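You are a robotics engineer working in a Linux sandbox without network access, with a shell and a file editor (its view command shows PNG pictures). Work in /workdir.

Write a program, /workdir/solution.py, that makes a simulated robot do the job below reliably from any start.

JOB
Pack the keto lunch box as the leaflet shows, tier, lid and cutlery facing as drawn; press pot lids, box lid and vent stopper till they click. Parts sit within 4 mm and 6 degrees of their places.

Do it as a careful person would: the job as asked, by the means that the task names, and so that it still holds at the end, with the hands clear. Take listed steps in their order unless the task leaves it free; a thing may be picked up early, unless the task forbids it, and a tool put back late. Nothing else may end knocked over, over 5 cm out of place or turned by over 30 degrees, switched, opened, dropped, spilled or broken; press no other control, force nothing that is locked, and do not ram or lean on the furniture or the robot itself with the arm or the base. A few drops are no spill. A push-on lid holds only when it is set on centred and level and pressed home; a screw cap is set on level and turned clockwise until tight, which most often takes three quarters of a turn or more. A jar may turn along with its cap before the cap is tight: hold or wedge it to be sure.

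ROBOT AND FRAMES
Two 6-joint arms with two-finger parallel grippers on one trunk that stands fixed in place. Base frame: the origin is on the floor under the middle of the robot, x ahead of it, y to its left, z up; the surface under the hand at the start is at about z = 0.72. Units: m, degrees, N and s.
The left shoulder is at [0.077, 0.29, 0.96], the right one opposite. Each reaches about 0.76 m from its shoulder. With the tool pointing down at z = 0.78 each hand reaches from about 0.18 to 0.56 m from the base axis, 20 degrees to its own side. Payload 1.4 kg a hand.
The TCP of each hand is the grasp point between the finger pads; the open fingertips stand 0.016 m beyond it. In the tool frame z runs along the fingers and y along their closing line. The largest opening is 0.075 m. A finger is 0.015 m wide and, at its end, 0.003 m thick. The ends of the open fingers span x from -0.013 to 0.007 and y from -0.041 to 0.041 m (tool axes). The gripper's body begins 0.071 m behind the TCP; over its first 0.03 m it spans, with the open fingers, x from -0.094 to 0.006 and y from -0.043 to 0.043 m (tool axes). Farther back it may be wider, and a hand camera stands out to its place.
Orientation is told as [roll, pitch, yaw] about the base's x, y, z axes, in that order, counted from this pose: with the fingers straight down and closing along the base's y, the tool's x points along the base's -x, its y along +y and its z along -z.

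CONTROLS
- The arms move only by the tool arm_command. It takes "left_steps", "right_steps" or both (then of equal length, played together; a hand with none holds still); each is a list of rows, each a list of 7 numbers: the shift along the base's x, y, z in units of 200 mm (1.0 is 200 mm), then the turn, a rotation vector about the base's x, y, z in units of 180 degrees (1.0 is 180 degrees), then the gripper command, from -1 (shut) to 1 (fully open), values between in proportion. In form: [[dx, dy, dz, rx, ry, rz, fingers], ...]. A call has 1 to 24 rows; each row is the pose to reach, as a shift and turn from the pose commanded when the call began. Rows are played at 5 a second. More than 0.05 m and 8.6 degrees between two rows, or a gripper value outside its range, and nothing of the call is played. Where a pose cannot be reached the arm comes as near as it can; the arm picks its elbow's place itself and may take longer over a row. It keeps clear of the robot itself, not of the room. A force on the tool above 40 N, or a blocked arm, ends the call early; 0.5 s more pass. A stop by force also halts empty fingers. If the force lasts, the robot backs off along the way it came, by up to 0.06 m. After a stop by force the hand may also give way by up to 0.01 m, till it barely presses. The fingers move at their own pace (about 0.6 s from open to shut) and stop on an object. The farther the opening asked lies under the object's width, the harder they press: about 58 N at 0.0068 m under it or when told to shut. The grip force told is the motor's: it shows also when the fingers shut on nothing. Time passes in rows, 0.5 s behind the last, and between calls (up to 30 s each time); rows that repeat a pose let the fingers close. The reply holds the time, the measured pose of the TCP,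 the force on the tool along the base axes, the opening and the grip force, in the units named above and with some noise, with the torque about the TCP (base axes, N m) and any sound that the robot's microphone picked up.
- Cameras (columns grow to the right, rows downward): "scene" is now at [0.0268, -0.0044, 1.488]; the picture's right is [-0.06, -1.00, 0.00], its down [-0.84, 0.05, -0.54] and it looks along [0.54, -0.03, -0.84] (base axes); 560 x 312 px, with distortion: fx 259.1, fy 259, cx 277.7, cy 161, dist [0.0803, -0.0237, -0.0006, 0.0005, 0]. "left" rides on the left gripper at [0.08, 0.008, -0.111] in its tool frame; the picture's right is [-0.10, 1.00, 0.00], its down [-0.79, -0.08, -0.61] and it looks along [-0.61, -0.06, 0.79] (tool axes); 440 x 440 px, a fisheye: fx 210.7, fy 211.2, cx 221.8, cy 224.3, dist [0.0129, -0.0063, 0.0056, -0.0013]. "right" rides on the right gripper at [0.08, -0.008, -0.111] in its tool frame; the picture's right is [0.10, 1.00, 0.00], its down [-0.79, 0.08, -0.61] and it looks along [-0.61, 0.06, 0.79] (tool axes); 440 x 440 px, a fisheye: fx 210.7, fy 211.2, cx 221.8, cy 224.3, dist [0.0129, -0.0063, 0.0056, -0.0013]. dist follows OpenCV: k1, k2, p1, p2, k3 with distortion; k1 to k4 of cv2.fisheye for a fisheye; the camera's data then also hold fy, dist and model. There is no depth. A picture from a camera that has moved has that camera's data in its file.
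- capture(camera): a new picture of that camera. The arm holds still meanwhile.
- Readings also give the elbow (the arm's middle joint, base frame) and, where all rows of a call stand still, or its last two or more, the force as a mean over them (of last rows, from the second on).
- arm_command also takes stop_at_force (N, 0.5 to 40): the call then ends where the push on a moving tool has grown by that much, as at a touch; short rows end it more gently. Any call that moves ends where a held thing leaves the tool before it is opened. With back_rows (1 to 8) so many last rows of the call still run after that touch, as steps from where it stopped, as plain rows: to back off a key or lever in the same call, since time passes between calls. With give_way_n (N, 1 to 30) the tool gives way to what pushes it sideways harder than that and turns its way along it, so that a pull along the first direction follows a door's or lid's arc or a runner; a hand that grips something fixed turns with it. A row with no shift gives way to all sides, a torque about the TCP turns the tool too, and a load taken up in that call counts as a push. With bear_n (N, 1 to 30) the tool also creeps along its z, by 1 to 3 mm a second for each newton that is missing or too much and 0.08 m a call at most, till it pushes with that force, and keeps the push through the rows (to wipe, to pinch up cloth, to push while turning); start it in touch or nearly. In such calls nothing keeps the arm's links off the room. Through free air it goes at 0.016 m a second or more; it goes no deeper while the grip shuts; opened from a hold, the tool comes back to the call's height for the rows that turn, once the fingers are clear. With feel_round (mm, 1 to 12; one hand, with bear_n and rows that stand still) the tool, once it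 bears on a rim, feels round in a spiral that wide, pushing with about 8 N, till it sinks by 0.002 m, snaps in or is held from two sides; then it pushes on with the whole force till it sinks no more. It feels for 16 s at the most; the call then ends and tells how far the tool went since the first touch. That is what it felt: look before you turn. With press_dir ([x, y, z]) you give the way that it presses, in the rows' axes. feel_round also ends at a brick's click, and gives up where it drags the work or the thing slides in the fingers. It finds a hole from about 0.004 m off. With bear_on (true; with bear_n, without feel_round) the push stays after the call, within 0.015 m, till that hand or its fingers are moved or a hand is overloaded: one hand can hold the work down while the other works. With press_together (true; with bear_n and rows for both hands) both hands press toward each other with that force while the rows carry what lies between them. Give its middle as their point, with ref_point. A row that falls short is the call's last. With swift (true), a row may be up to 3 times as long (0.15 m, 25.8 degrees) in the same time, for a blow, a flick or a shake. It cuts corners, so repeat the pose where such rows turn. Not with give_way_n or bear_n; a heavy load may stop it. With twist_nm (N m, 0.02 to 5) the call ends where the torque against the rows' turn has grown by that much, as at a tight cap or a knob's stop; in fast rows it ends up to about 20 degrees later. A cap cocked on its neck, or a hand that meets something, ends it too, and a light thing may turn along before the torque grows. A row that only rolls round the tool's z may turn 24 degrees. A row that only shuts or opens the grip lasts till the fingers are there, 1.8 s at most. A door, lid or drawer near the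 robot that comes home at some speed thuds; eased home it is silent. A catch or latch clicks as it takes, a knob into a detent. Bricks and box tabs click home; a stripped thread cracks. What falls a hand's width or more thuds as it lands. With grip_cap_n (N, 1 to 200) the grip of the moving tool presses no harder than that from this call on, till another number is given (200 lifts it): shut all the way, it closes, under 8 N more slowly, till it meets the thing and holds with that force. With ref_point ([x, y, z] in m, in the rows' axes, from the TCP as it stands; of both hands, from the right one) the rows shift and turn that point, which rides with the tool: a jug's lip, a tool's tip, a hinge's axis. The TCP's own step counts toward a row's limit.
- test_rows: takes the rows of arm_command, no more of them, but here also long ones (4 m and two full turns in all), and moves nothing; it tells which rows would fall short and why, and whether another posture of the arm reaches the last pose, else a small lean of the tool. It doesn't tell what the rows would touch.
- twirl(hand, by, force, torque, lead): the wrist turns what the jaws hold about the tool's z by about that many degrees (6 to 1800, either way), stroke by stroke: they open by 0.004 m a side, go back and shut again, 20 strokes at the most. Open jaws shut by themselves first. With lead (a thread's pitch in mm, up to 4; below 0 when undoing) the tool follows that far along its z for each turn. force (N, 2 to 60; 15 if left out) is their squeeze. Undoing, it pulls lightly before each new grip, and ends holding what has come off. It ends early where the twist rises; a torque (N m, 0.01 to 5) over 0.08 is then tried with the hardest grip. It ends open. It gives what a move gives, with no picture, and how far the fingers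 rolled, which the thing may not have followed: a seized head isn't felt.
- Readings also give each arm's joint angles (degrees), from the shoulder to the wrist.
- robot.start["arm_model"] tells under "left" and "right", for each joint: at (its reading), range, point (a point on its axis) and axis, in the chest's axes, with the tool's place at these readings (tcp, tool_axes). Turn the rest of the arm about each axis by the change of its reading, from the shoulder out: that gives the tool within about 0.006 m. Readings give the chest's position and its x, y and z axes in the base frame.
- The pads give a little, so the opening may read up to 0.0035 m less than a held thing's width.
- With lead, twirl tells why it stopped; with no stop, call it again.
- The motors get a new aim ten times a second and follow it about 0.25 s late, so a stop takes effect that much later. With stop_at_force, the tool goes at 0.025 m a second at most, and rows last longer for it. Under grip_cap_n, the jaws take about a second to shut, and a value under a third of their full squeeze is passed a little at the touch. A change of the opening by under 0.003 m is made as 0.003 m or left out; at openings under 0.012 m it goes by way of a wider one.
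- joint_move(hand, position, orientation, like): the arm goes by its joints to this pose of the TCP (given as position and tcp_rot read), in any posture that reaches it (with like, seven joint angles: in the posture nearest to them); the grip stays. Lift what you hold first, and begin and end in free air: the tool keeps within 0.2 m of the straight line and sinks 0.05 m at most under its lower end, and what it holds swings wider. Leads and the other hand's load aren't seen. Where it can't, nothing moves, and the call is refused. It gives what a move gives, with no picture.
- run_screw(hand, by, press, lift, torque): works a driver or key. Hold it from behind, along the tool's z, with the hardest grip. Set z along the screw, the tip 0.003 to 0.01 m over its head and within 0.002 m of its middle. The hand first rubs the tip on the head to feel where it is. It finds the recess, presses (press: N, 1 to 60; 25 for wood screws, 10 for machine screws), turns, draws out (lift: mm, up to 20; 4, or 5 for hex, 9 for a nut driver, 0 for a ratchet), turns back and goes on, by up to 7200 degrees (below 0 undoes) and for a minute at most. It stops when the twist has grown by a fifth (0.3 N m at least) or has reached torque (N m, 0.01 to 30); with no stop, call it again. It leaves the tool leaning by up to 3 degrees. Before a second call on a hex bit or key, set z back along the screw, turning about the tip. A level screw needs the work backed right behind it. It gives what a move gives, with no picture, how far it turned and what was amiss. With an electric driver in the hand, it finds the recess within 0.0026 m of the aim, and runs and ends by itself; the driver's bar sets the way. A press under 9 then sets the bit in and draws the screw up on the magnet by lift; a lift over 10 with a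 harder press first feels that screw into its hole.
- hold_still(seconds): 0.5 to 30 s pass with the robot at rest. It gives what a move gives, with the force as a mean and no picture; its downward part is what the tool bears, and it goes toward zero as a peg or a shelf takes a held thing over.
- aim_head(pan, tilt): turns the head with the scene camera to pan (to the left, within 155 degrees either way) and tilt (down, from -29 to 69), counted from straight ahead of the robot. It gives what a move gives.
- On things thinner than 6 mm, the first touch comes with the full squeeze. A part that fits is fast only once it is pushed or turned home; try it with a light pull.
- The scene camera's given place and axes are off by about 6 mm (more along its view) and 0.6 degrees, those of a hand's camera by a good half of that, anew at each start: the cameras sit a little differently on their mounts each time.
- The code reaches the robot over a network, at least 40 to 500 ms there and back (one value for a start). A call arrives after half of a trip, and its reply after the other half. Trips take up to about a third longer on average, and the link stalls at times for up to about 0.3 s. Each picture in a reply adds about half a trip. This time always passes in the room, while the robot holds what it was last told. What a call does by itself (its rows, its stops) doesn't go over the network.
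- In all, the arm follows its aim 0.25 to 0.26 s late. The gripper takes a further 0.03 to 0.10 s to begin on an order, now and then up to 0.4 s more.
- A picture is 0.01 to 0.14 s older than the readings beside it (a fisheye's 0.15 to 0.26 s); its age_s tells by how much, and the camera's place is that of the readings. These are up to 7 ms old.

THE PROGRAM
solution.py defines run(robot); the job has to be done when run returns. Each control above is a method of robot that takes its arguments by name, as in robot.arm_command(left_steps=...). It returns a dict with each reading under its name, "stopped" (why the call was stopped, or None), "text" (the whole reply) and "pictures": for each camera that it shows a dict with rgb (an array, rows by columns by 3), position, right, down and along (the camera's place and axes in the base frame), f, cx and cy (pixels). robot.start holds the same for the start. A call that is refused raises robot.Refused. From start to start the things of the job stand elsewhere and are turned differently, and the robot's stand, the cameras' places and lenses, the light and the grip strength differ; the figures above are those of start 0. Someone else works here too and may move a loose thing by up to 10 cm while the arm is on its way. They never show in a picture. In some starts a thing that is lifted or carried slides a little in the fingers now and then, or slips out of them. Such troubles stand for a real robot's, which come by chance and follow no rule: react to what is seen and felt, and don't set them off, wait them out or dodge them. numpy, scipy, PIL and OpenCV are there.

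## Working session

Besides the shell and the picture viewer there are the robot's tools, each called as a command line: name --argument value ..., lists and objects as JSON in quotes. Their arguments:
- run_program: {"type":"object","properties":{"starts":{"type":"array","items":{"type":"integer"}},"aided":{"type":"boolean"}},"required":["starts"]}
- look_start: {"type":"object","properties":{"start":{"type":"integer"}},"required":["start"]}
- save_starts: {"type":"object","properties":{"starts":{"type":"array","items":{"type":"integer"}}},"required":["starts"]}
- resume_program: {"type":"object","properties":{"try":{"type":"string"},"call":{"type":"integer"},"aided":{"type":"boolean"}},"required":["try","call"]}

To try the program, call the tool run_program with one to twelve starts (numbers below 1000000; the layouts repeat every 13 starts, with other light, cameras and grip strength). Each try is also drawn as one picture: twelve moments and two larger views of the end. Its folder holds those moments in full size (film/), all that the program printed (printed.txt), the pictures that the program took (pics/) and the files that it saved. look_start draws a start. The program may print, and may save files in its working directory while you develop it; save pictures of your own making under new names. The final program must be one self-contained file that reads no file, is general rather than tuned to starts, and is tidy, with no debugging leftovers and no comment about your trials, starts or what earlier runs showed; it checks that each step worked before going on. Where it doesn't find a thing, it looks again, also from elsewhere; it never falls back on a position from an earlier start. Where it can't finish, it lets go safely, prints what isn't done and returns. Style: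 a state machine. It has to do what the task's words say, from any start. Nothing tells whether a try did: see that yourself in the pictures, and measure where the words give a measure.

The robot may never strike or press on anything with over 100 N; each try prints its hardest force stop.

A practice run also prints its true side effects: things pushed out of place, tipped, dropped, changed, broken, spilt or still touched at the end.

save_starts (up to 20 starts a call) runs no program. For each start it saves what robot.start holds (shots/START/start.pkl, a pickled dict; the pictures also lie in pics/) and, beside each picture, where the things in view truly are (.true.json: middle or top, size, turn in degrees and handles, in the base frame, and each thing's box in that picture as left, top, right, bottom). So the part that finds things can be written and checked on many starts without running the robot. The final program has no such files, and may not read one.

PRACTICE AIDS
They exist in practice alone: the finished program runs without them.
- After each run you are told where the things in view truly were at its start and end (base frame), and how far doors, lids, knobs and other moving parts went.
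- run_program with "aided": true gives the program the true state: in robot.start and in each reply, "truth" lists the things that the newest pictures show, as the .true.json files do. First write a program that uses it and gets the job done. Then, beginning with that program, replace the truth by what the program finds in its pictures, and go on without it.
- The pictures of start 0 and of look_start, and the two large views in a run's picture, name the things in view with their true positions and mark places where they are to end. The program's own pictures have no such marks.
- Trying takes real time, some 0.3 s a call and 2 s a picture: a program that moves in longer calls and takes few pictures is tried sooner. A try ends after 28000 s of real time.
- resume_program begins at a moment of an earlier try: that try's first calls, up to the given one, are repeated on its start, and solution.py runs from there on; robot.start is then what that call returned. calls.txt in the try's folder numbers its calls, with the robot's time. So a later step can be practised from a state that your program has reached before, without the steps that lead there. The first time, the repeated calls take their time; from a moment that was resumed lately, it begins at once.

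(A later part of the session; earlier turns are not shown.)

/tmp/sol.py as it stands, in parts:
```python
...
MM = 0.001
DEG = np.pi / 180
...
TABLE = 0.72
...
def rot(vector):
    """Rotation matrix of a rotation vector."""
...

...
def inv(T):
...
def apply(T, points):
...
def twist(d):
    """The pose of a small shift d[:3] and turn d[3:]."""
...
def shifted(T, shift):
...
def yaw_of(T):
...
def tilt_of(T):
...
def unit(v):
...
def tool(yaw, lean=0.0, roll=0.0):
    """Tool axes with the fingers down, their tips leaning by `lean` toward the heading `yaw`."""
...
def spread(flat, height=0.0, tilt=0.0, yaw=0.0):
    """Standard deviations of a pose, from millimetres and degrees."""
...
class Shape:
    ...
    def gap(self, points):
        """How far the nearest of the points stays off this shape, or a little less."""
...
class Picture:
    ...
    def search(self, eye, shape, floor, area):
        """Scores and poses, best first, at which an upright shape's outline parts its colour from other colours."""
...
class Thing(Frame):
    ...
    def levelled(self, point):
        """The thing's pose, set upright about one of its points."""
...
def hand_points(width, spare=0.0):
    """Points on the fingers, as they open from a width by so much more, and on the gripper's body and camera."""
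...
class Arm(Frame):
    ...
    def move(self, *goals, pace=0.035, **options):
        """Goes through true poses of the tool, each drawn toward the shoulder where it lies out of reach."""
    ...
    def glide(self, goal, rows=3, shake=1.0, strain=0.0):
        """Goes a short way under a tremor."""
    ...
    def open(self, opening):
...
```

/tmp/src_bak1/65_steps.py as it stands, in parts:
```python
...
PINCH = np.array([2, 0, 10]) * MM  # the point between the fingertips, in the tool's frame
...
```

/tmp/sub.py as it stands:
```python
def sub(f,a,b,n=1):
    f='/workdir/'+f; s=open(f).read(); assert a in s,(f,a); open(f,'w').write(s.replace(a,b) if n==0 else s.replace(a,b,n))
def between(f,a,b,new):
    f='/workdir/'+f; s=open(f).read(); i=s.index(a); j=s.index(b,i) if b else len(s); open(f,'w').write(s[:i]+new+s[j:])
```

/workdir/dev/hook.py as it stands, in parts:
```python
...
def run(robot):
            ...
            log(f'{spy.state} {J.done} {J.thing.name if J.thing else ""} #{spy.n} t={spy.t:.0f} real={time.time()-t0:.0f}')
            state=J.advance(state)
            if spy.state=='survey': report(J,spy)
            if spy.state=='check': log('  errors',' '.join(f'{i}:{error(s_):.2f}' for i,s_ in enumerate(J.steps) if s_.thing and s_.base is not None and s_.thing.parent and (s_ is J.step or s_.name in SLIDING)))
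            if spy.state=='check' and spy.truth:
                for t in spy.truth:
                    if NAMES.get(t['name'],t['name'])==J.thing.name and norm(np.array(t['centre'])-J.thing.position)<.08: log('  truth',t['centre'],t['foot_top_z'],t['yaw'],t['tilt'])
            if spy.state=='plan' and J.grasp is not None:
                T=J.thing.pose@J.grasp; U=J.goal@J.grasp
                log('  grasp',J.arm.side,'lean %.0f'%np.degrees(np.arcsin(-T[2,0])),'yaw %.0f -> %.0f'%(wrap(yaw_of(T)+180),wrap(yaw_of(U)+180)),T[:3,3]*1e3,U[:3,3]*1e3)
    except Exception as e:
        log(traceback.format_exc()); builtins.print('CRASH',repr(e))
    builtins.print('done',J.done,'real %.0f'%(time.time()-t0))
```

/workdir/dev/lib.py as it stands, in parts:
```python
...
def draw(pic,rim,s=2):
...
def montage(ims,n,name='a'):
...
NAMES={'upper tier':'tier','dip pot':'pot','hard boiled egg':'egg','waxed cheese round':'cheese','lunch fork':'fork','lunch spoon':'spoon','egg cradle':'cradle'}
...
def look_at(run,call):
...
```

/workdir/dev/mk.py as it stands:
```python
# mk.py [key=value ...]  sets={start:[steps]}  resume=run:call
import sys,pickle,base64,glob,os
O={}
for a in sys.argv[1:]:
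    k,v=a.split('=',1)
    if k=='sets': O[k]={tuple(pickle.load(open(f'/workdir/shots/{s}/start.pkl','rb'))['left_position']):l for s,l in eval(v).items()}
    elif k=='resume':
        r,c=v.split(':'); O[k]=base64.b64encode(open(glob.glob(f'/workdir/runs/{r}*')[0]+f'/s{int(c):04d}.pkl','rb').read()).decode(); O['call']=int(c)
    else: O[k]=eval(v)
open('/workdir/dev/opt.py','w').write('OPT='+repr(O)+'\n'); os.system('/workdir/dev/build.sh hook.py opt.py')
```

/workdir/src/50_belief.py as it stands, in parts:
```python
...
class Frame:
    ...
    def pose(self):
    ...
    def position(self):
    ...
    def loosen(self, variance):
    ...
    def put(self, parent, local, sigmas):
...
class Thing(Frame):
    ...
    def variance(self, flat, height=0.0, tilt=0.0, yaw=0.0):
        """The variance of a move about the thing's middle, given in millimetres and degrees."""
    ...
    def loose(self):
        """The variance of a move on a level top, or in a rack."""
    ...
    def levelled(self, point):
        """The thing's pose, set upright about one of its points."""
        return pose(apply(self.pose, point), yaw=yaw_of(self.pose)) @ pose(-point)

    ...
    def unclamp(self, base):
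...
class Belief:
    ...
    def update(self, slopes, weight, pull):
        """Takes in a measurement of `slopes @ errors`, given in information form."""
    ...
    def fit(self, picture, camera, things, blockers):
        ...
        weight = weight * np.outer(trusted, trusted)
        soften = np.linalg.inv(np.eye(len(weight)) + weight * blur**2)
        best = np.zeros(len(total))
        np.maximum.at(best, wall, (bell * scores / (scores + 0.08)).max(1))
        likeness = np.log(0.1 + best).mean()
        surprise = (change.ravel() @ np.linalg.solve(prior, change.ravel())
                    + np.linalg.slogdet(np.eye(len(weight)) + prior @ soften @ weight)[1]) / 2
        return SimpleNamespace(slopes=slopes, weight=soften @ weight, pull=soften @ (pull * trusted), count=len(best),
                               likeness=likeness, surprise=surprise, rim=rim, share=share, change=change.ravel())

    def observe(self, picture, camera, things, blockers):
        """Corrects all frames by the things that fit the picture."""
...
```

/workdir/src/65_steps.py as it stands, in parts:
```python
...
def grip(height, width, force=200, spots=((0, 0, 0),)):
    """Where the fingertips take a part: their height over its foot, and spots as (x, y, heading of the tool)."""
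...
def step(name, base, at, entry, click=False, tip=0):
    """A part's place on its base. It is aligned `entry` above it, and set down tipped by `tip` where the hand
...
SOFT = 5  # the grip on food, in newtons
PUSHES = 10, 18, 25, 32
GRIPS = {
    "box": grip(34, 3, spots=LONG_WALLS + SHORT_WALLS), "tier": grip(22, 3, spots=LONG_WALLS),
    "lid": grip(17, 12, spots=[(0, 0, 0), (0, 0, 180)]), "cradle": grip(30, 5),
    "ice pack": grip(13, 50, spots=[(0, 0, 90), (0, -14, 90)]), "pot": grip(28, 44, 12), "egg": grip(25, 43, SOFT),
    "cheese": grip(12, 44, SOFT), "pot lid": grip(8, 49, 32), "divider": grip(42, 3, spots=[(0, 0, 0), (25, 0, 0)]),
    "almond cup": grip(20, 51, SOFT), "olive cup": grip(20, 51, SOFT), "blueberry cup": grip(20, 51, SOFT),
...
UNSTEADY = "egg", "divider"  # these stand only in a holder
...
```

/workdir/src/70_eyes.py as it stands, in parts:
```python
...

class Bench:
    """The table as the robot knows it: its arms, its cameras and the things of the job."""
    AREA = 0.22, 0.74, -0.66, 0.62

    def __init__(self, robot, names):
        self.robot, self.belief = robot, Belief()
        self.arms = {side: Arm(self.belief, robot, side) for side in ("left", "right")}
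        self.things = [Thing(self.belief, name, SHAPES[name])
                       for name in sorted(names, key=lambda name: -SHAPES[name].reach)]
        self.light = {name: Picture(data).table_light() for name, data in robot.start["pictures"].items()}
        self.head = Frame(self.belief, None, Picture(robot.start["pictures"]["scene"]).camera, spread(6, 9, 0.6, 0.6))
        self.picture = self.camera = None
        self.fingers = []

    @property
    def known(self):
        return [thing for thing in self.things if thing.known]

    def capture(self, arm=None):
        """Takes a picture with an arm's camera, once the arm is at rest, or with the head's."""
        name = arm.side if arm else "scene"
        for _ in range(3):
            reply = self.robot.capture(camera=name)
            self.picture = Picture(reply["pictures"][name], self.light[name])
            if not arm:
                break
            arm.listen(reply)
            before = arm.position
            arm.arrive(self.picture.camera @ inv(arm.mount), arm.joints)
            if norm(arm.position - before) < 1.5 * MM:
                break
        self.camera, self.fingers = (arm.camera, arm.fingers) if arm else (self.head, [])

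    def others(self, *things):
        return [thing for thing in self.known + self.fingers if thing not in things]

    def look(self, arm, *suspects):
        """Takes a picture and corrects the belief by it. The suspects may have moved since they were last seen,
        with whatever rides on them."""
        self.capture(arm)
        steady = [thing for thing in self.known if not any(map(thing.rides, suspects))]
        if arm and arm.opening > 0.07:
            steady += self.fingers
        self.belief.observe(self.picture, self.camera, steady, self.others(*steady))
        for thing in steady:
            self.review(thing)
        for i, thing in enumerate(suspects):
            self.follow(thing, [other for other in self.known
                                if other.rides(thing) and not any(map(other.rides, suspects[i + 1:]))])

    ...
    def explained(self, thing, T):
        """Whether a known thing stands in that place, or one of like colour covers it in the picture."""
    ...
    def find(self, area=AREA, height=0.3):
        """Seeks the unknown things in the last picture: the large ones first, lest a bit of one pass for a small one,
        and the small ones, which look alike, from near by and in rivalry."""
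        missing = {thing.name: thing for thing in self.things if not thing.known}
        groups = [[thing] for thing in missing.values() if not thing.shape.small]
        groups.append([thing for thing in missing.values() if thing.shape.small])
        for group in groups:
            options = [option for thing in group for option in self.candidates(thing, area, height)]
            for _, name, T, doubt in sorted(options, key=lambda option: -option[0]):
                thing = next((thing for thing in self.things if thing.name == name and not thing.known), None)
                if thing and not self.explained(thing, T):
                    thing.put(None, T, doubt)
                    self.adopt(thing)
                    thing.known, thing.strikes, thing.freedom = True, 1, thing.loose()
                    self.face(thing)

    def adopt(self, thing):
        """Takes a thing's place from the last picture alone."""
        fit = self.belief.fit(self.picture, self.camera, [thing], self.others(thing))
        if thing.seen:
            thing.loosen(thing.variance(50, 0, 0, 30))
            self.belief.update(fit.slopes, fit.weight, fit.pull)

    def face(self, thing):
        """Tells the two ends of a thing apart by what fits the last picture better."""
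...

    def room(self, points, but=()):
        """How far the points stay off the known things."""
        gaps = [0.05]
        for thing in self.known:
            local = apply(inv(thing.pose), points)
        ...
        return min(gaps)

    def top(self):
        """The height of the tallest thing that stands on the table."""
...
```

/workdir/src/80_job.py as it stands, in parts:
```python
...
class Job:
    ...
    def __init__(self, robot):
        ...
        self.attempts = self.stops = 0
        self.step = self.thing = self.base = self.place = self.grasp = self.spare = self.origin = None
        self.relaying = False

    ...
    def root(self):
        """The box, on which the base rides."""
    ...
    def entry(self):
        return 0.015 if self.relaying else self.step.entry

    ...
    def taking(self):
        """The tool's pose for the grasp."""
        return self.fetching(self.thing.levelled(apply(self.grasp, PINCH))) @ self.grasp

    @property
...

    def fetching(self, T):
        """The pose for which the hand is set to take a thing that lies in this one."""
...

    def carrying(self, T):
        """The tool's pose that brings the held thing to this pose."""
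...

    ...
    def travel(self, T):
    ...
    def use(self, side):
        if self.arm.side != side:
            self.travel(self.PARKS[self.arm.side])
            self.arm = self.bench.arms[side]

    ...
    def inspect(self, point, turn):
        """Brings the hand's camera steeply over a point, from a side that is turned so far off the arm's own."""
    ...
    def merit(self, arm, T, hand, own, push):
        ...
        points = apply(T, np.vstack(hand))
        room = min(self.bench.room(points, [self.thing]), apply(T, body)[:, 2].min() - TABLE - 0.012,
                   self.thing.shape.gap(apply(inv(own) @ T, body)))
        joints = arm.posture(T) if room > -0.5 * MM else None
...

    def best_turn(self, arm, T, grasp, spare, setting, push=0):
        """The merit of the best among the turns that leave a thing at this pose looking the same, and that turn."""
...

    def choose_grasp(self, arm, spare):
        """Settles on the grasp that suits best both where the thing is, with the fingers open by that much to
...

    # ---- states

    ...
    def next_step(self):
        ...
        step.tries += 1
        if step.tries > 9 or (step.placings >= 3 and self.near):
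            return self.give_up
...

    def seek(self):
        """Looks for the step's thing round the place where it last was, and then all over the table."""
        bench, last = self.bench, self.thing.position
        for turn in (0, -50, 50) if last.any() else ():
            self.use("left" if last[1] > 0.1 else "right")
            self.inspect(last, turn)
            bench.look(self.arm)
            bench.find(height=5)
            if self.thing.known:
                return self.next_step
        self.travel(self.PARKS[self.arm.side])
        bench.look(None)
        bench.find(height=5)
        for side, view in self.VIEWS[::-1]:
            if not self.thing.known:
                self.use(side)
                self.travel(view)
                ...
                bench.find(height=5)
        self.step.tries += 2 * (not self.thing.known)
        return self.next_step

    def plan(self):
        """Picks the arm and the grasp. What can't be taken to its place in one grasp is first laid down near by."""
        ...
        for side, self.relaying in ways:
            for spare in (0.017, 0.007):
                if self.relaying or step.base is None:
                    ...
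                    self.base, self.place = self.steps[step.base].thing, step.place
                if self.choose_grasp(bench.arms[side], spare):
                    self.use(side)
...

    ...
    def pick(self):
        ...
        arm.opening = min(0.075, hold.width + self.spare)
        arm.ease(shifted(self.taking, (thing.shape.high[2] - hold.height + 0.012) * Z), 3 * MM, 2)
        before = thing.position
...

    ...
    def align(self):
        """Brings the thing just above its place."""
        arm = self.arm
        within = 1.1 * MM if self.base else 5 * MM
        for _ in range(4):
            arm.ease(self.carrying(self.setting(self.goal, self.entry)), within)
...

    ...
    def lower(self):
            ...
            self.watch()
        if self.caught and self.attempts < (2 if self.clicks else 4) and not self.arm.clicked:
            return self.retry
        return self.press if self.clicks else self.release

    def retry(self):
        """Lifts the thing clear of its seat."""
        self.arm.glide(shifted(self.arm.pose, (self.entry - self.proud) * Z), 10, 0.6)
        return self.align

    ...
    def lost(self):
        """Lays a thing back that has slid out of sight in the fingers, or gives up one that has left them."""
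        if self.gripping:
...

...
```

View /workdir/v/a.png

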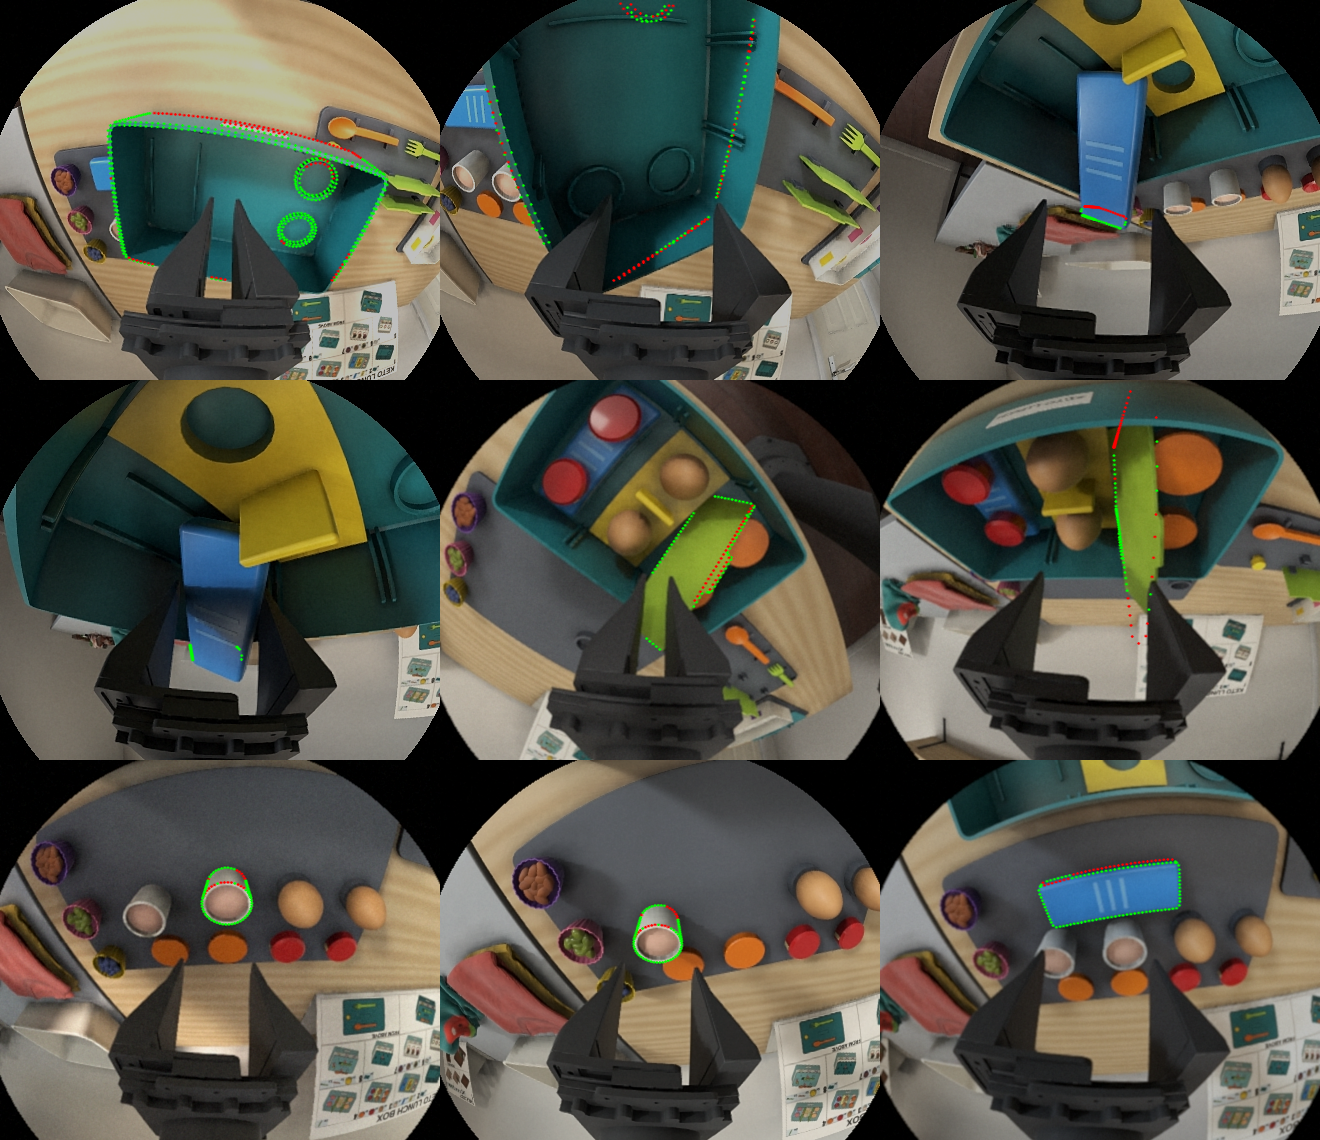

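```bash
cd /workdir; python3 - <<'E'
exec(open('/tmp/sub.py').read())
# --- belief
sub('src/50_belief.py','''        """The thing's pose, set upright about one of its points."""
        return pose(apply(self.pose, point), yaw=yaw_of(self.pose)) @ pose(-point)''','''        """The thing's pose, set upright about one of its points unless it clearly leans."""
        upright = pose(apply(self.pose, point), yaw=yaw_of(self.pose)) @ pose(-point)
        return upright if tilt_of(self.pose) < 5 else self.pose''')
sub('src/50_belief.py',"likeness=likeness, surprise=surprise, rim=rim, share=share, change=change.ravel())","change=change, likeness=likeness, surprise=surprise, rim=rim, share=share)")
# --- eyes
sub('src/70_eyes.py','''        return [thing for thing in self.known + self.fingers if thing not in things]''','''        fingers = [finger for arm in self.arms.values() for finger in arm.fingers]
        return [thing for thing in self.known + fingers if thing not in things]''')
sub('src/70_eyes.py','''    def room(self, points, but=()):''','''    def view(self, thing, area):
        """The last picture, with the camera and all else held as they stand now, and where a thing may be in it."""
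        floors = np.arange(TABLE + 8 * MM, self.top() + 10 * MM, 0.03)
        hints = [T for floor in floors for _, T in self.picture.search(self.camera.pose, thing.shape, floor, area)[:4]
                 if not self.explained(thing, T)]
        return SimpleNamespace(picture=self.picture, camera=SimpleNamespace(pose=self.camera.pose, jacobian=lambda: 0),
                               others=[SimpleNamespace(shape=other.shape, pose=other.pose) for other in self.others()],
                               hints=hints)

    def trial(self, thing, T, own, views):
        """Fits a thing from a rough pose, to one view and then to all. Gives how well it fits, and its pose."""
        wide, merits = thing.variance(4 + 60 * thing.shape.reach, 15, 15, 10), []
        for size in 1, 0.6, 0.3:
            thing.put(None, T, np.zeros(6))
            thing.loosen(size**2 * wide)
            fit = self.belief.fit(own.picture, own.camera, [thing], own.others)
            if not fit or thing.match < 0.5 - 0.4 * size:
                return 0, T
            T = T @ twist(fit.change[0])
        for size in 0.6, 0.2:
            thing.put(None, T, np.zeros(6))
            thing.loosen(size**2 * wide)
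            merits = []
            for view in [own] + [view for view in views if view is not own]:
                self.belief.observe(view.picture, view.camera, [thing], view.others)
                merits.append(thing.shown * (thing.match - 0.4))
            T = thing.pose
        sound = sorted(merits)[-2] > 5 and tilt_of(T) < 110 and apply(T, thing.shape.corners)[:, 2].min() > TABLE - 0.006
        return sound * sum(merits) * (1 - tilt_of(T) / 900), T

    def retrieve(self, thing, views):
        """Seeks a thing in several views at once, as it may have fallen and lie on others or lean on them."""
        middle, last = pose(thing.shape.middle), thing.pose
        tips = [0 * Z] + [tilt * DEG * rot(2 * np.pi * k / ways * Z)[:, 0]
                          for tilt, ways in ((28, 6), (90, 8 * thing.shape.small)) for k in range(ways)]
        trials = [self.trial(thing, T @ middle @ pose(rotation=rot(tip)) @ inv(middle), view, views)
                  for view in views for T in view.hints for tip in tips]
        merit, T = max(trials, key=lambda trial: trial[0], default=(0, last))
        thing.put(None, T if merit > 0 else last, spread(2, 2, 1.5, 1.5 * (thing.shape.period > 0)))
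        if merit > 0:
            self.admit(thing)

    def room(self, points, but=()):''')
sub('src/70_eyes.py','''                    self.adopt(thing)
                    thing.known, thing.strikes, thing.freedom = True, 1, thing.loose()
                    self.face(thing)

    def adopt(self, thing):
        """Takes a thing's place from the last picture alone."""
        fit = self.belief.fit(self.picture, self.camera, [thing], self.others(thing))
        if thing.seen:
            thing.loosen(thing.variance(50, 0, 0, 30))
            self.belief.update(fit.slopes, fit.weight, fit.pull)
''','''                    self.admit(thing)

    def admit(self, thing):
        """Counts a thing as found, and takes its place from the last picture alone."""
        fit = self.belief.fit(self.picture, self.camera, [thing], self.others(thing))
        if thing.seen:
            thing.loosen(thing.variance(50, 0, 0, 30))
            self.belief.update(fit.slopes, fit.weight, fit.pull)
        thing.known, thing.strikes, thing.freedom = True, 1, thing.loose()
        self.face(thing)
''')
E
cd dev; cat > t51.py <<'E'
from lib import *
ims=[]
for a in sys.argv[1:]:
    run,cs=a.split(':'); views=[]; t0=time.time()
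    for c in cs.split(','):
        J,st,tr=look_at(run,int(c)); b=J.bench; t=J.thing; t.known=False
        if t.held: t.unclamp(None)
        x,y=t.position[:2]; views.append(b.view(t,(x-.2,x+.2,y-.2,y+.2)))
    R=[]; _t=Bench.trial
    def tr_(s,*a): r=_t(s,*a); R.append(r); return r
    Bench.trial=tr_; b.retrieve(t,views); Bench.trial=_t
    print(a,t.name,t.known,'%.0fs'%(time.time()-t0),[len(v.hints) for v in views],len(R),[(u['centre'],u['tilt'],u['yaw']) for u in tr or [] if NAMES.get(u['name'],u['name'])==t.name])
    R.sort(key=lambda r:-r[0]); last=None; k=0
    for m,T in R+[(1,t.pose)]:
        if m>0 and (k<4 and (last is None or abs(T-last).max()>.02) or m==1): print('   %.0f'%m,apply(T,t.shape.middle)*1e3,'tilt %.0f yaw %.0f'%(tilt_of(T),yaw_of(T))); last=T; k+=1
    for v in views[:3]:
        f=b.belief.fit(v.picture,v.camera,[t],v.others)
        if f: f.rim.share=f.share; ims.append(cv2.copyMakeBorder(draw(v.picture,f.rim,1),0,200,0,0,0)[:380,:440])
montage(ims,3)
E
timeout 560 python3 t51.py 024_start45:35,37,39 021_start18:89,91 024_start44:441,443 024_start48:74,76,78 024_start40:114,116
```

```text
024_start45:35,37,39 box False 65s [10, 10, 11] 217 []
   1 [ 487.92 -239.52  755.98] tilt 1 yaw 79
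021_start18:89,91 ice pack True 16s [11, 12] 161 [([0.381, -0.455, 0.779], 38, 60.0)]
   64 [ 384.8  -450.79  779.82] tilt 37 yaw 60
   60 [ 384.55 -451.73  779.49] tilt 39 yaw 61
   58 [ 386.86 -454.54  779.81] tilt 40 yaw 63
   53 [ 385.03 -453.12  777.66] tilt 42 yaw 64
   1 [ 384.29 -450.76  779.89] tilt 37 yaw 59
024_start44:441,443 divider True 16s [10, 11] 147 [([0.347, -0.324, 0.784], 42, -176.0), ([0.485, 0.003, 0.758], 3, -90.0)]
   61 [ 338.64 -328.97  783.66] tilt 43 yaw 4
   30 [ 341.41 -329.19  786.55] tilt 40 yaw 4
   25 [ 335.26 -328.77  779.76] tilt 45 yaw 3
   1 [ 337.36 -329.87  784.02] tilt 42 yaw 4
024_start48:74,76,78 ice pack True 19s [9, 5, 6] 140 [([0.488, -0.407, 0.737], 0, 1.0)]
   146 [ 479.71 -410.08  736.24] tilt 2 yaw 1
   146 [ 479.71 -410.06  736.25] tilt 2 yaw -179
   146 [ 479.71 -410.07  736.25] tilt 2 yaw 1
   146 [ 479.71 -410.06  736.26] tilt 2 yaw -179
   1 [ 480.17 -409.68  736.23] tilt 2 yaw 1
024_start40:114,116 pot True 24s [11, 11] 330 [([0.552, -0.388, 0.748], 0, -87.0), ([0.56, -0.47, 0.748], 0, -90.0)]
   74 [ 555.31 -386.66  748.37] tilt 1 yaw 2
   74 [ 555.31 -386.66  748.37] tilt 1 yaw -1
   74 [ 555.15 -386.65  748.51] tilt 1 yaw 2
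   73 [ 555.32 -386.66  748.36] tilt 1 yaw 3
   1 [ 555.38 -386.69  748.51] tilt 1 yaw 2
```

```bash
cd /workdir; python3 - <<'E'
exec(open('/tmp/sub.py').read())
sub('src/70_eyes.py','''        hints = [T for floor in floors for _, T in self.picture.search(self.camera.pose, thing.shape, floor, area)[:4]
                 if not self.explained(thing, T)]
''','''        hints = [hint for floor in floors for hint in self.picture.search(self.camera.pose, thing.shape, floor, area)]
        hints = [T for _, T in sorted(hints, key=lambda hint: -hint[0]) if not self.explained(thing, T)][:6]
''')
sub('src/70_eyes.py',"    def view(self, thing, area):","    def view(self, thing):")
sub('src/70_eyes.py',"        floors = np.arange(TABLE + 8 * MM, self.top() + 10 * MM, 0.03)\n","        floors, area = np.arange(TABLE + 8 * MM, self.top() + 10 * MM, 0.03), around(thing, 0.2)\n")
sub('src/70_eyes.py',"class Bench:",'''def around(thing, reach):
    x, y = thing.position[:2]
    return x - reach, x + reach, y - reach, y + reach


class Bench:''')
sub('src/70_eyes.py',"        self.fingers = []\n\n    @property","\n    @property")
sub('src/70_eyes.py',"        self.camera, self.fingers = (arm.camera, arm.fingers) if arm else (self.head, [])","        self.camera = arm.camera if arm else self.head")
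sub('src/70_eyes.py',"            steady += self.fingers","            steady += arm.fingers")
J='src/80_job.py'
sub(J,"self.grasp = self.spare = self.origin = None","self.grasp = self.spare = self.slant = self.origin = None")
sub(J,"return 0.015 if self.relaying else self.step.entry","return 0.02 if self.relaying else self.step.entry")
sub(J,"        return self.fetching(self.thing.levelled(apply(self.grasp, PINCH))) @ self.grasp\n","""        return self.thing.levelled(apply(self.grasp, PINCH)) @ self.grasp @ self.slant

    @property
    def upward(self):
        \"\"\"The steepest way along the finger pads, in the pose for the grasp.\"\"\"
        across = self.taking[:3, 1]
        return unit(Z - across[2] * across)
""")
between(J,"    def fetching(self, T):","    def carrying(","")
sub(J,"""        room = min(self.bench.room(points, [self.thing]), apply(T, body)[:, 2].min() - TABLE - 0.012,
                   self.thing.shape.gap(apply(inv(own) @ T, body)))""","""        room = min(self.bench.room(points, [self.thing]), self.thing.shape.gap(apply(inv(own) @ T, body)),
                   apply(T, body)[:, 2].min() - TABLE - 0.012, apply(T, fingers)[:, 2].min() - TABLE + 0.004)""")
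sub(J,"def best_turn(self, arm, T, grasp, spare, setting, push=0):","def best_turn(self, arm, T, grasp, spare, setting=np.array, push=0):")
between(J,"    def choose_grasp(","    # ---- states",'''    def choose_grasp(self, arm, spare, slant):
        """Settles on the grasp that suits best both where the thing is, with the fingers open by that much to
        spare and slanted so far aside, and where it goes. What is to be pressed is held upright, as a leaning tool
        slides off."""
        hold, options = GRIPS[self.thing.name], []
        slant = pose(PINCH - 2 * MM * Z * bool(slant), rot(slant * DEG * X)) @ pose(-PINCH)
        leans, liked, push = (range(-8, 9, 4), -4, PUSHES[-1]) if self.clicks else (range(-8, 57, 4), 4, 0)
        for x, y, heading in hold.spots:
            for lean in leans:
                pinch = np.array([x * MM, y * MM, hold.height])
                grasp = pose(pinch, tool(heading, lean)) @ pose(-PINCH)
                pick = self.best_turn(arm, self.thing.levelled(pinch), grasp @ slant, spare)
                put = pick and self.best_turn(arm, self.goal, grasp, hold.release - hold.width, self.setting, push)
                if put:
                    cost = abs(lean - liked) / 6 + np.hypot(x, y) / 8
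                    options.append((pick[0] + put[0] - cost, pose(yaw=pick[1]) @ grasp, put[1] - pick[1]))
        if options:
            _, self.grasp, turn = max(options, key=lambda option: option[0])
            self.place, self.spare, self.slant = self.place @ pose(yaw=turn), spare, slant
        return bool(options)

''')
between(J,"    def seek(self):","        self.travel(self.PARKS[self.arm.side])\n        bench.look(None)",'''    def seek(self):
        """Looks for the step's thing round the place where it last was, and then all over the table."""
        bench, thing, views = self.bench, self.thing, []
        for turn in (0, -50, 50) if thing.position.any() else ():
            self.use("left" if thing.position[1] > 0.1 else "right")
            self.inspect(np.r_[thing.position[:2], TABLE + 0.09 + thing.shape.reach], turn)
            bench.look(self.arm)
            views.append(bench.view(thing))
        bench.retrieve(thing, views)
        if thing.known:
            return self.next_step
''')
sub(J,"            if not self.thing.known:\n                self.use(side)","            if not thing.known:\n                self.use(side)")
sub(J,"self.step.tries += 2 * (not self.thing.known)","self.step.tries += 3 * (not thing.known)")
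sub(J,"if step.tries > 9 or","if step.tries > 12 or")
sub(J,"            for spare in (0.017, 0.007):","            for spare, slant in [(0.017, 0), (0.007, 0)] + [(0.007, step.tip), (0.007, -step.tip)] * bool(step.tip):")
sub(J,"self.choose_grasp(bench.arms[side], spare):","self.choose_grasp(bench.arms[side], spare, slant):")
sub(J,'''        if thing.seen:
            bench.face(thing)
        else:
            thing.known = False
            x, y = thing.position[:2]
            bench.find((x - 0.13, x + 0.13, y - 0.13, y + 0.13), 3)
''','''        thing.known = thing.seen
        if thing.known:
            bench.face(thing)
        bench.find(around(thing, 0.13), 3)
''')
sub(J,"(thing.shape.high[2] - hold.height + 0.012) * Z), 3 * MM, 2)","(thing.shape.high[2] - hold.height + 0.012) * self.upward), 3 * MM, 2)")
sub(J,"within = 1.1 * MM if self.base else 5 * MM","within = 1.1 * MM if self.base or self.thing.name in UNSTEADY else 5 * MM")
sub(J,'''        if self.caught and self.attempts < (2 if self.clicks else 4) and not self.arm.clicked:
            return self.retry
''','''        if self.caught and not self.arm.clicked:
            if self.attempts < (2 if self.clicks else 4):
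                return self.retry
            if not (self.clicks or self.step.placings):
                self.step.placings += 1
                return self.lost
''')
sub(J,'''        """Lifts the thing clear of its seat."""
        self.arm.glide(shifted(self.arm.pose, (self.entry - self.proud) * Z), 10, 0.6)
''','''        """Lifts the thing clear of its seat, and has the other hand see from the side how it sits in the fingers."""
        self.arm.glide(shifted(self.arm.pose, (self.entry - self.proud) * Z), 10, 0.6)
        if self.attempts == 1:
            other = self.bench.arms["left"]
            other.move(pose(self.root.position + [0.02, 0.26, 0.19], tool(-80, 35)))
            self.bench.look(other, self.root, self.thing)
            other.move(self.PARKS["left"])
''')
sub(J,'''        arm = self.arm
        arm.open(max(arm.width + 0.005, GRIPS[self.thing.name].release))
''','''        """Opens the fingers, as wide as there is room for, and draws them up."""
        arm = self.arm
        least = max(arm.width + 0.005, GRIPS[self.thing.name].release)
        roomy = [width for width in least + np.arange(0, 11, 2) * MM
                 if self.bench.room(apply(arm.pose, hand_points(width)[0]), [self.thing]) > 4 * MM]
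        arm.open(max(roomy, default=least))
''')
sub(J,'''"""Lays a thing back that has slid out of sight in the fingers, or gives up one that has left them."""''','''"""Lays a thing back that sits badly in the fingers, or gives up one that has left them."""''')
S='src/65_steps.py'
sub(S,'''"ice pack": grip(13, 50, spots=[(0, 0, 90), (0, -14, 90)]), "pot": grip(28, 44, 12), "egg": grip(25, 43, SOFT),
    "cheese": grip(12, 44, SOFT), "pot lid": grip(8, 49, 32), "divider": grip(42, 3, spots=[(0, 0, 0), (25, 0, 0)]),''','''"ice pack": grip(13, 50, spots=[(0, y, 90) for y in (0, -14, -30, 30, -48, 48)]),
    "divider": grip(42, 3, spots=[(x, 0, 0) for x in (0, 25, -25, 45, -45)]),
    "pot": grip(28, 44, 12), "egg": grip(25, 43, SOFT), "cheese": grip(12, 44, SOFT), "pot lid": grip(8, 49, 32),''')
E
sed -i 's/T=J.thing.pose@J.grasp; U=J.goal@J.grasp/T=J.taking; U=J.goal@J.grasp/' dev/hook.py
cd dev; (timeout 560 python3 moved.py 1 40 '[2,12]' > /tmp/m1.txt 2>&1 &) ; timeout 560 python3 moved.py 2 50 '[12,11]' nomove > /tmp/m2.txt 2>&1; sleep 5; cat /tmp/m1.txt /tmp/m2.txt; cat > t47.py <<'E'
from lib import *
for r,c in (('024_start47',427),('024_start48',80)):
    J,st,tr=look_at(r,c); t=J.thing; t.known=True; J.use=lambda s:None
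    if 'ice' in t.name: t.put(None,pose([.4801,-.4092,.7273],yaw=1),np.zeros(6))
    print(J.plan().__name__,J.relaying,J.spare,apply(J.grasp,PINCH)*1e3,tilt_of(J.grasp),tilt_of(J.slant),J.bench.room(apply(J.taking,np.vstack(hand_points(GRIPS[t.name].width,J.spare))),[t]))
E
timeout 100 python3 t47.py
```

```text
2 ice pack {'rr': 1, 'r': 39} 62s
    12 layout 1 X [538.  48.] -79 from [486.   2.] box [ 335. -380.]
    12 layout 5 X [567. -32.] -77 from [486.   2.] box [ 335. -380.]
    12 layout 7 X [546. -69.] -79 from [486.   3.] box [ 335. -380.]
12 divider {'r': 37, 'X': 3} 87s
12 divider {'r': 50} 100s
11 divider {'r': 50} 113s
approach False 0.017 [45.  0. 42.] 152.0 0.0 0.04958142782218415
approach False 0.017 [ -0. -30.  13.] 164.0 0.0 -4.75681566220916e-05
```

```bash
cd /workdir/dev; ./lg.sh 024_start39 318 327 | cut -c1-200; ./lg.sh 024_start49 271 279 | cut -c1-200;  ./lg.sh 024_start40 358 367 | cut -c1-200; ./lg.sh 024_start40 535 541 | cut -c1-250; ./lg.sh 024_start43 40 45 | cut -c1-200; ./lg.sh 024_start40 568 600 g| cut -c1-250
```

```text
 look #318 cam[0 0.7 0.2] | box 153 0.88 d[0.1 -0.2 0][0 0 0] | cradle 81 0.76 d0 | ice pack 46 0.76 d0 | cheese 29 0.89 d0 | cheese 56 0.89 d0 | pot lid 58 0.93 d[0.1 0 -0.1][0 0 0] | off[-0.1 0.2 0]
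 errors 1:0.15 2:0.17 7:0.18 8:0.45 9:0.05
next_step 10 pot lid #318 t=953
plan 10 pot lid #318 t=953
 grasp right lean 37 yaw -10 -> 60 [635. -474.8 745.2] [307.9 36.3 737.3]
approach 10 pot lid #318 t=953
 look #320 cam[0.5 0.5 0.7] | pot lid 58 0.93 d[-0.1 0 0][0 0 0]
pick 10 pot lid #320 t=970
 look #322 cam[0.2 -0.6 -0.3] | pot lid 58 0.01 d0
next_step 10 pot lid #322 t=976
plan 10 pot lid #322 t=976
 grasp right lean 37 yaw -10 -> 60 [634.9 -474.8 745.2] [307.9 36.3 737.3]
approach 10 pot lid #322 t=976
 look #324 cam[0 -0.1 0.4] | pot lid 58 0.00 d[-0.1 -0.1 0][0 0 0]
next_step 10 pot lid #324 t=991
plan 10 pot lid #324 t=991
 grasp right lean 28 yaw -10 -> 60 [631.9 -395.9 746.8] [308.5 37.5 737.8]
approach 10 pot lid #324 t=991
 look #326 cam[0 -0.3 0.7] | pot lid 58 0.93 d[0.3 0.5 -0.1][0 0 0]
pick 10 pot lid #326 t=1003
 look #271 cam[0 -0.2 -0.3] | box 158 0.83 d[-0.1 0.1 0][0 0 0] | cradle 35 0.63 d0 | ice pack 38 0.54 d0 | cheese 38 0.87 d[0 -0.1 0][0 0 0] | cheese 56 0.78 d[0.1 0 0][0 0 0] | err[-3.5 -1.7 0.9] ti
 errors 1:0.13 2:0.21 7:0.10 8:0.52
 truth [0.299, -0.457, 0.751] [0.742, 0.761] 170.0 0
 truth [0.372, -0.458, 0.751] [0.742, 0.761] -110.0 0
next_step 9 cheese #271 t=846
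plan 9 pot lid #271 t=846
 grasp right lean 29 yaw -10 -> 50 [630.4 -396.1 745.7] [308.1 37.8 737.8]
approach 9 pot lid #271 t=846
 look #273 cam[0.3 -0.9 0.1] | pot lid 58 0.93 d0
pick 9 pot lid #273 t=864
 look #275 cam[-0.1 1.2 -0.9] | pot lid 58 0.00 d[0 -0.1 0][0 0 0]
next_step 9 pot lid #275 t=870
plan 9 pot lid #275 t=870
 grasp right lean 29 yaw -10 -> 50 [630.4 -396.1 745.7] [308.1 37.8 737.8]
approach 9 pot lid #275 t=870
 look #277 cam[-0.2 -0.8 0.2] | pot lid 58 0.00 d0
next_step 9 pot lid #277 t=884
plan 9 pot lid #277 t=884
 grasp right lean 24 yaw -0 -> 50 [616.6 -302. 747.6] [308.6 38.3 737.9]
approach 9 pot lid #277 t=884
 look #279 cam[0.1 -1.1 0.1] | pot lid 58 0.93 d[0.1 0.4 -0.2][0 0 0]
pick 9 pot lid #279 t=901
 look #358 cam[-0.4 -0.6 0.2] | box 90 0.91 d0 | cradle 129 0.83 d0 | ice pack 45 0.73 d0 | cheese 38 0.89 d0 | cheese 11 0.49 d0 | pot lid 58 0.93 d[0 -0.1 0.1][0.1 -0.1 0] | off[-0.2 0 0.1][0.1 -0.2
 errors 1:0.09 2:0.21 7:0.08 8:0.51 9:0.07
next_step 10 pot lid #358 t=1212
plan 10 pot lid #358 t=1212
 grasp right lean 36 yaw -10 -> 60 [632.4 -468.4 745.1] [307.9 36.3 737.3]
approach 10 pot lid #358 t=1212
 look #360 cam[0.5 0.6 0.7] | pot lid 58 0.92 d[-0.2 0 0][0 0 0]
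pick 10 pot lid #360 t=1231
 look #363 cam[0 0.9 -0.1] | pot lid 58 0.01 d0
next_step 10 pot lid #363 t=1238
plan 10 pot lid #363 t=1238
 grasp right lean 36 yaw -10 -> 60 [632.3 -468.4 745.1] [307.9 36.3 737.3]
approach 10 pot lid #363 t=1238
 look #365 cam[-0.5 -1.2 0.5] | pot lid 58 0.00 d0
next_step 10 pot lid #365 t=1248
plan 10 pot lid #365 t=1248
 grasp right lean 28 yaw -10 -> 60 [627.6 -394.6 746.8] [308.5 37.5 737.8]
approach 10 pot lid #365 t=1248
 look #367 cam[0.2 -0.5 0.5] | pot lid 58 0.93 d[0.3 0.5 -0.1][0 0 0]
pick 10 pot lid #367 t=1264
 look #537 cam[0.3 -0.1 0.8] | box 0 0.00 d0 | cradle 0 0.00 d0 | ice pack 0 0.00 d0 | cheese 0 0.00 d0 | cheese 0 0.00 d0 | tier 262 0.92 d[0.1 0 0][0 0 0] | err[-1.7 0.8 1.4] tilt 0.1/0 | off[-0.8 -0.7 0.1][-0.1 0 -0.1] lift 0.2 Fz -0.7 w 14.5
 errors 1:0.08 2:0.21 7:0.10 8:0.50 13:0.26
 truth [0.332, -0.379, 0.81] [0.786, 0.834] -90.0 0
next_step 14 tier #537 t=1838
seek 14 almond cup #537 t=1838
 look #539 cam[0.4 0.1 0.2]
next_step 14 almond cup #539 t=1843
plan 14 almond cup #539 t=1843
 grasp right lean 8 yaw 0 -> -60 [473.9 -559.5 758.3] [331.5 -300.7 826.2]
approach 14 almond cup #539 t=1843
 look #541 cam[-0.7 -1. 0.1] | almond cup 71 0.81 d[-0.5 0.2 2.1][0 0 0] | err[-2.2 0.7 2.3] tilt 0.1/0
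pick 14 almond cup #541 t=1858
 look #40 cam[-0.2 0.5 -1.] | box 165 0.80 d[-1.2 0 0.2][0 0 0] | off[-0.2 1.3 0.2][0 0 -0.4] lift 0.2 Fz -2.5 w 14.8
 errors
next_step 1 box #40 t=144
plan 1 cradle #40 t=144
 grasp right lean 4 yaw -0 -> -90 [459. -286.7 768.] [324.3 -381.1 764.3]
approach 1 cradle #40 t=144
 look #42 cam[1.7 0.4 0.5] | cradle 150 0.82 d[27.3 -12.2 -0.1][-0.1 -0.1 0.8] | err[-7.1 -4. -0.1] tilt 0.2/0
next_step 1 cradle #42 t=150
plan 1 cradle #42 t=150
 grasp right lean 4 yaw 1 -> -90 [486.2 -299. 768.] [325.6 -379.9 764.3]
approach 1 cradle #42 t=150
 look #44 cam[1. 1.7 0.4] | cradle 165 0.74 d[0.3 0 0][0.1 0 0] | err[-6.7 -4. -0.1] tilt 0.2/0
pick 1 cradle #44 t=153
 look #568 cam[0 -0.3 0.4] | box 34 0.48 d[0.8 -0.5 -0.1][0.1 -0.1 -0.1] | cradle 0 0.00 d0 | ice pack 0 0.00 d0 | cheese 0 0.00 d0 | cheese 0 0.00 d0 | almond cup 56 0.58 d[-0.2 -0.1 -0.1][0 0 0] | err[-1.4 -0.3 0.3] tilt 0.3/0 | off[1.5 -0.4 -0.2][
 errors 1:0.08 2:0.21 7:0.10 8:0.50 14:0.38
 truth [0.333, -0.302, 0.809] [0.795, 0.823] -150.0 0
next_step 15 almond cup #568 t=1942
plan 15 olive cup #568 t=1942
 grasp right lean 24 yaw -40 -> -10 [552. -558.1 757.5] [328.2 -378.3 825.9]
approach 15 olive cup #568 t=1942
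 look #570 cam[1. 1. 0.7] | olive cup 69 0.91 d[-0.1 0 0][0 0 0] | err[-1.2 0.4 -0.4] tilt 0.5/0
pick 15 olive cup #570 t=1957
 glide #571 miss [2. 2.2 -4.4][0.1 0.3 0.3] bias [0 0 0][0 0 0] F [1.0, 0.2, 0.7]
 glide #572 miss [2.4 0 2.4][-0.3 -0.5 0] bias [1. 1.1 -2.2][0.1 0.2 0.2] F [-12.3, 5.5, 0.6]
 look #573 cam[0.4 -0.8 0.9] | olive cup 67 0.71 d[0.1 0.1 0][0 0 0] | err[-1.2 0.5 -0.4] tilt 0.5/0
 glide #574 miss [-0.6 0 -1.6][0.1 0.3 -0.1] bias [2.2 1.1 -1.][-0.1 -0.1 0.2] F [0.6, -0.4, 0.1]
 #575 {'grip_cap_n': 5} [] w 0.0505 g 2.9 F [-0.2, 0.3, 0.2]
 #576 {'grip_cap_n': 5} [] w 0.0505 g 3.5 F [-1.0, 0.3, -0.2]
 #577 {'grip_cap_n': 5} [] w 0.0505 g 3.4 F [-0.5, 0.1, -0.4]
 #578 {'grip_cap_n': 5} [] w 0.0505 g 3.1 F [0.0, -0.3, 0.3]
 #579 {'grip_cap_n': 5} [] w 0.0505 g 2.8 F [-1.2, 0.1, 0.2]
 look #580 cam[0.1 0.2 0.2] | err[-1.4 0.4 0] tilt 0.5/0
 glide #581 miss [5. -2.6 11.5][-0.6 -1.3 -0.2] bias [1.9 1.2 -1.8][0 0 0.1] F [-2.7, 1.0, -2.6]
carry 15 olive cup #581 t=1992
 look #583 cam[0.5 0.6 0.3] | olive cup 51 0.82 d0 | err[-1.5 1. 0.3] tilt 2.1/2 | off[94. -246. 47.8][1.8 1.3 -29.2] lift 49.3 Fz -1.8 w 50.5
 look #585 cam[0.1 -1. 0.1] | box 98 0.62 d[-0.4 0.3 0][0 0 0.1] | olive cup 51 0.83 d0 | err[-0.7 0.8 0.8] tilt 0.8/1 | off[-4.7 -3.3 63.8][-0.3 0.4 -1.7] lift 64.0 Fz 0.3 w 50.5
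 glide #586 miss [1.1 -0.2 1.9][0.1 -0.2 -0.1] bias [1.9 1.2 -1.8][0 0 0.1] F [-0.1, -0.4, -1.6]
align 15 olive cup #586 t=2006
 glide #587 miss [0.9 -1.3 -0.2][0 -0.3 0.1] bias [2.4 1.1 -0.8][0 -0.1 0.1] F [1.1, -0.3, 0.3]
 glide #588 miss [0.9 -0.3 0.6][0 -0.2 0.2] bias [2.9 0.4 -0.9][0 -0.2 0.1] F [-1.0, 1.3, -0.8]
 look #589 cam[0.2 0.6 0.2] | box 99 0.67 d0 | olive cup 51 0.83 d0 | err[-1.1 0.6 0.5] tilt 0.3/1 | off[-0.2 1.2 9.5][0.1 0.2 -0.1] lift 9.6 Fz -0.8 w 50.5
lower 15 olive cup #589 t=2017
 glide #590 miss [1.2 0 0][-0.2 -0.2 0.1] bias [3.3 0.3 -0.6][0 -0.3 0.2] F [3.9, -0.7, 0.4]
 glide #591 miss [0.1 0.5 0.6][0 0 0.2] bias [3.9 0.3 -0.6][0 -0.3 0.2] F [0.4, 0.7, -0.7]
 glide #592 miss [0.8 0.4 0.8][-0.1 -0.3 -0.1] bias [3.9 0.3 -0.6][0 -0.3 0.2] F [2.6, -0.6, 1.1]
 look #593 cam[0.2 -0.3 0.4] | box 99 0.65 d0 | olive cup 37 0.77 d0 | err[-1.1 0.9 0.5] tilt 0.3/1 | off[-0.9 -0.2 -0.5][0.1 0.2 0] lift -0.4 Fz 1.1 w 50.5
release 15 olive cup #593 t=2036
 glide #596 miss [3.5 0.4 -0.7][0 -0.1 0.3] bias [0 0 0][0 0 0] F [-1.4, -0.2, -1.3]
check 15 olive cup #597 t=2047
 look #598 cam[0.1 0.4 0.3] | box 96 0.65 d[0.1 0 0][0 0 0] | olive cup 55 0.58 d[-0.8 -0.3 0][0 0 0] | err[-3.1 -0.4 1.] tilt 0.1/0 | off[-2.2 -0.8 0][0 0 0] lift -0.0 Fz -2.0 w 56.5
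 look #600 cam[-0.3 -0.6 0.6] | box 0 0.00 d[-0.1 -0.1 -0.1][0 0 0] | cradle 0 0.00 d0 | ice pack 0 0.00 d0 | cheese 0 0.00 d0 | cheese 0 0.00 d0 | olive cup 56 0.66 d[0.4 0.3 -0.1][0 0 0] | err[-3. 0.2 0.8] tilt 0.1/0 | off[-1.8 -0.4 -0.1][0 0 0] li
 errors 1:0.08 2:0.21 7:0.10 8:0.50 15:0.47
 truth [0.332, -0.38, 0.809] [0.795, 0.823] -60.0 0
next_step 16 olive cup #600 t=2054
plan 16 blueberry cup #600 t=2054
 grasp right lean 41 yaw -20 -> -40 [629.6 -558.1 755.6] [326. -453.3 825.1]
approach 16 blueberry cup #600 t=2054
```

```bash
cd /workdir; python3 - <<'E'
exec(open('/tmp/sub.py').read())
J='src/80_job.py'
sub(J,'''            bench.look(self.arm)
            views.append(bench.view(thing))
''','''            bench.look(self.arm)
            if thing.shape.small:
                bench.find(around(thing, 0.2), 5)
            if thing.known:
                return self.next_step
            views.append(bench.view(thing))
''')
E
cd dev; timeout 300 python3 mock.py 8 2>&1 | tail; python3 mk.py dump=1 skip=1 resume=024_start45:33 stop=3
```

```text
8 calls 641 pics 224 rows 6543 cpu 112
```

resume_program --try "024_start45" --call 33 --aided true

```text
start 45: the program ran to its end; ended at 431 s after 88 calls; force stops 0; side effects: none; picture: runs/025_start45/film.png
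truly, at the start (base frame, m): upper tier middle [0.52, 0.214, 0.752], turned -7.0 degrees; dip pot middle [0.553, -0.399, 0.748], turned -91.0 degrees; hard boiled egg middle [0.556, -0.247, 0.758], turned -91.0 degrees; hard boiled egg middle [0.554, -0.323, 0.758], turned -91.0 degrees; dip pot middle [0.551, -0.475, 0.748], turned -91.0 degrees; waxed cheese round middle [0.633, -0.249, 0.737], turned -91.0 degrees; waxed cheese round middle [0.631, -0.325, 0.737], turned -91.0 degrees; almond cup middle [0.464, -0.563, 0.742], turned -91.0 degrees; lunch fork middle [0.388, 0.028, 0.739], turned -90.0 degrees; lunch spoon middle [0.388, -0.128, 0.739], turned -90.0 degrees; divider middle [0.446, 0.003, 0.758], turned -90.0 degrees; divider middle [0.486, 0.003, 0.758], turned -90.0 degrees; ice pack middle [0.466, -0.445, 0.737], turned -1.0 degrees; egg cradle middle [0.469, -0.283, 0.752], turned -1.0 degrees; olive cup middle [0.544, -0.565, 0.742], turned -91.0 degrees; blueberry cup middle [0.623, -0.567, 0.742], turned -91.0 degrees
truly, at the end (base frame, m): upper tier middle [0.52, 0.214, 0.752], turned -7.0 degrees; dip pot middle [0.552, -0.399, 0.748], turned -91.0 degrees; hard boiled egg middle [0.556, -0.247, 0.758], turned -91.0 degrees; hard boiled egg middle [0.555, -0.323, 0.758], turned -91.0 degrees; dip pot middle [0.551, -0.475, 0.748], turned -91.0 degrees; waxed cheese round middle [0.633, -0.249, 0.737], turned -91.0 degrees; waxed cheese round middle [0.631, -0.325, 0.737], turned -91.0 degrees; almond cup middle [0.464, -0.563, 0.742], turned -91.0 degrees; lunch fork middle [0.388, 0.028, 0.739], turned -90.0 degrees; lunch spoon middle [0.388, -0.128, 0.739], turned -90.0 degrees; divider middle [0.446, 0.003, 0.758], turned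 -90.0 degrees; divider middle [0.485, 0.002, 0.758], turned -90.0 degrees; ice pack middle [0.332, -0.457, 0.733], turned 90.0 degrees; egg cradle middle [0.334, -0.377, 0.748], turned -90.0 degrees; olive cup middle [0.544, -0.565, 0.742], turned -91.0 degrees; blueberry cup middle [0.623, -0.567, 0.742], turned -91.0 degrees
done 3 real 574
```

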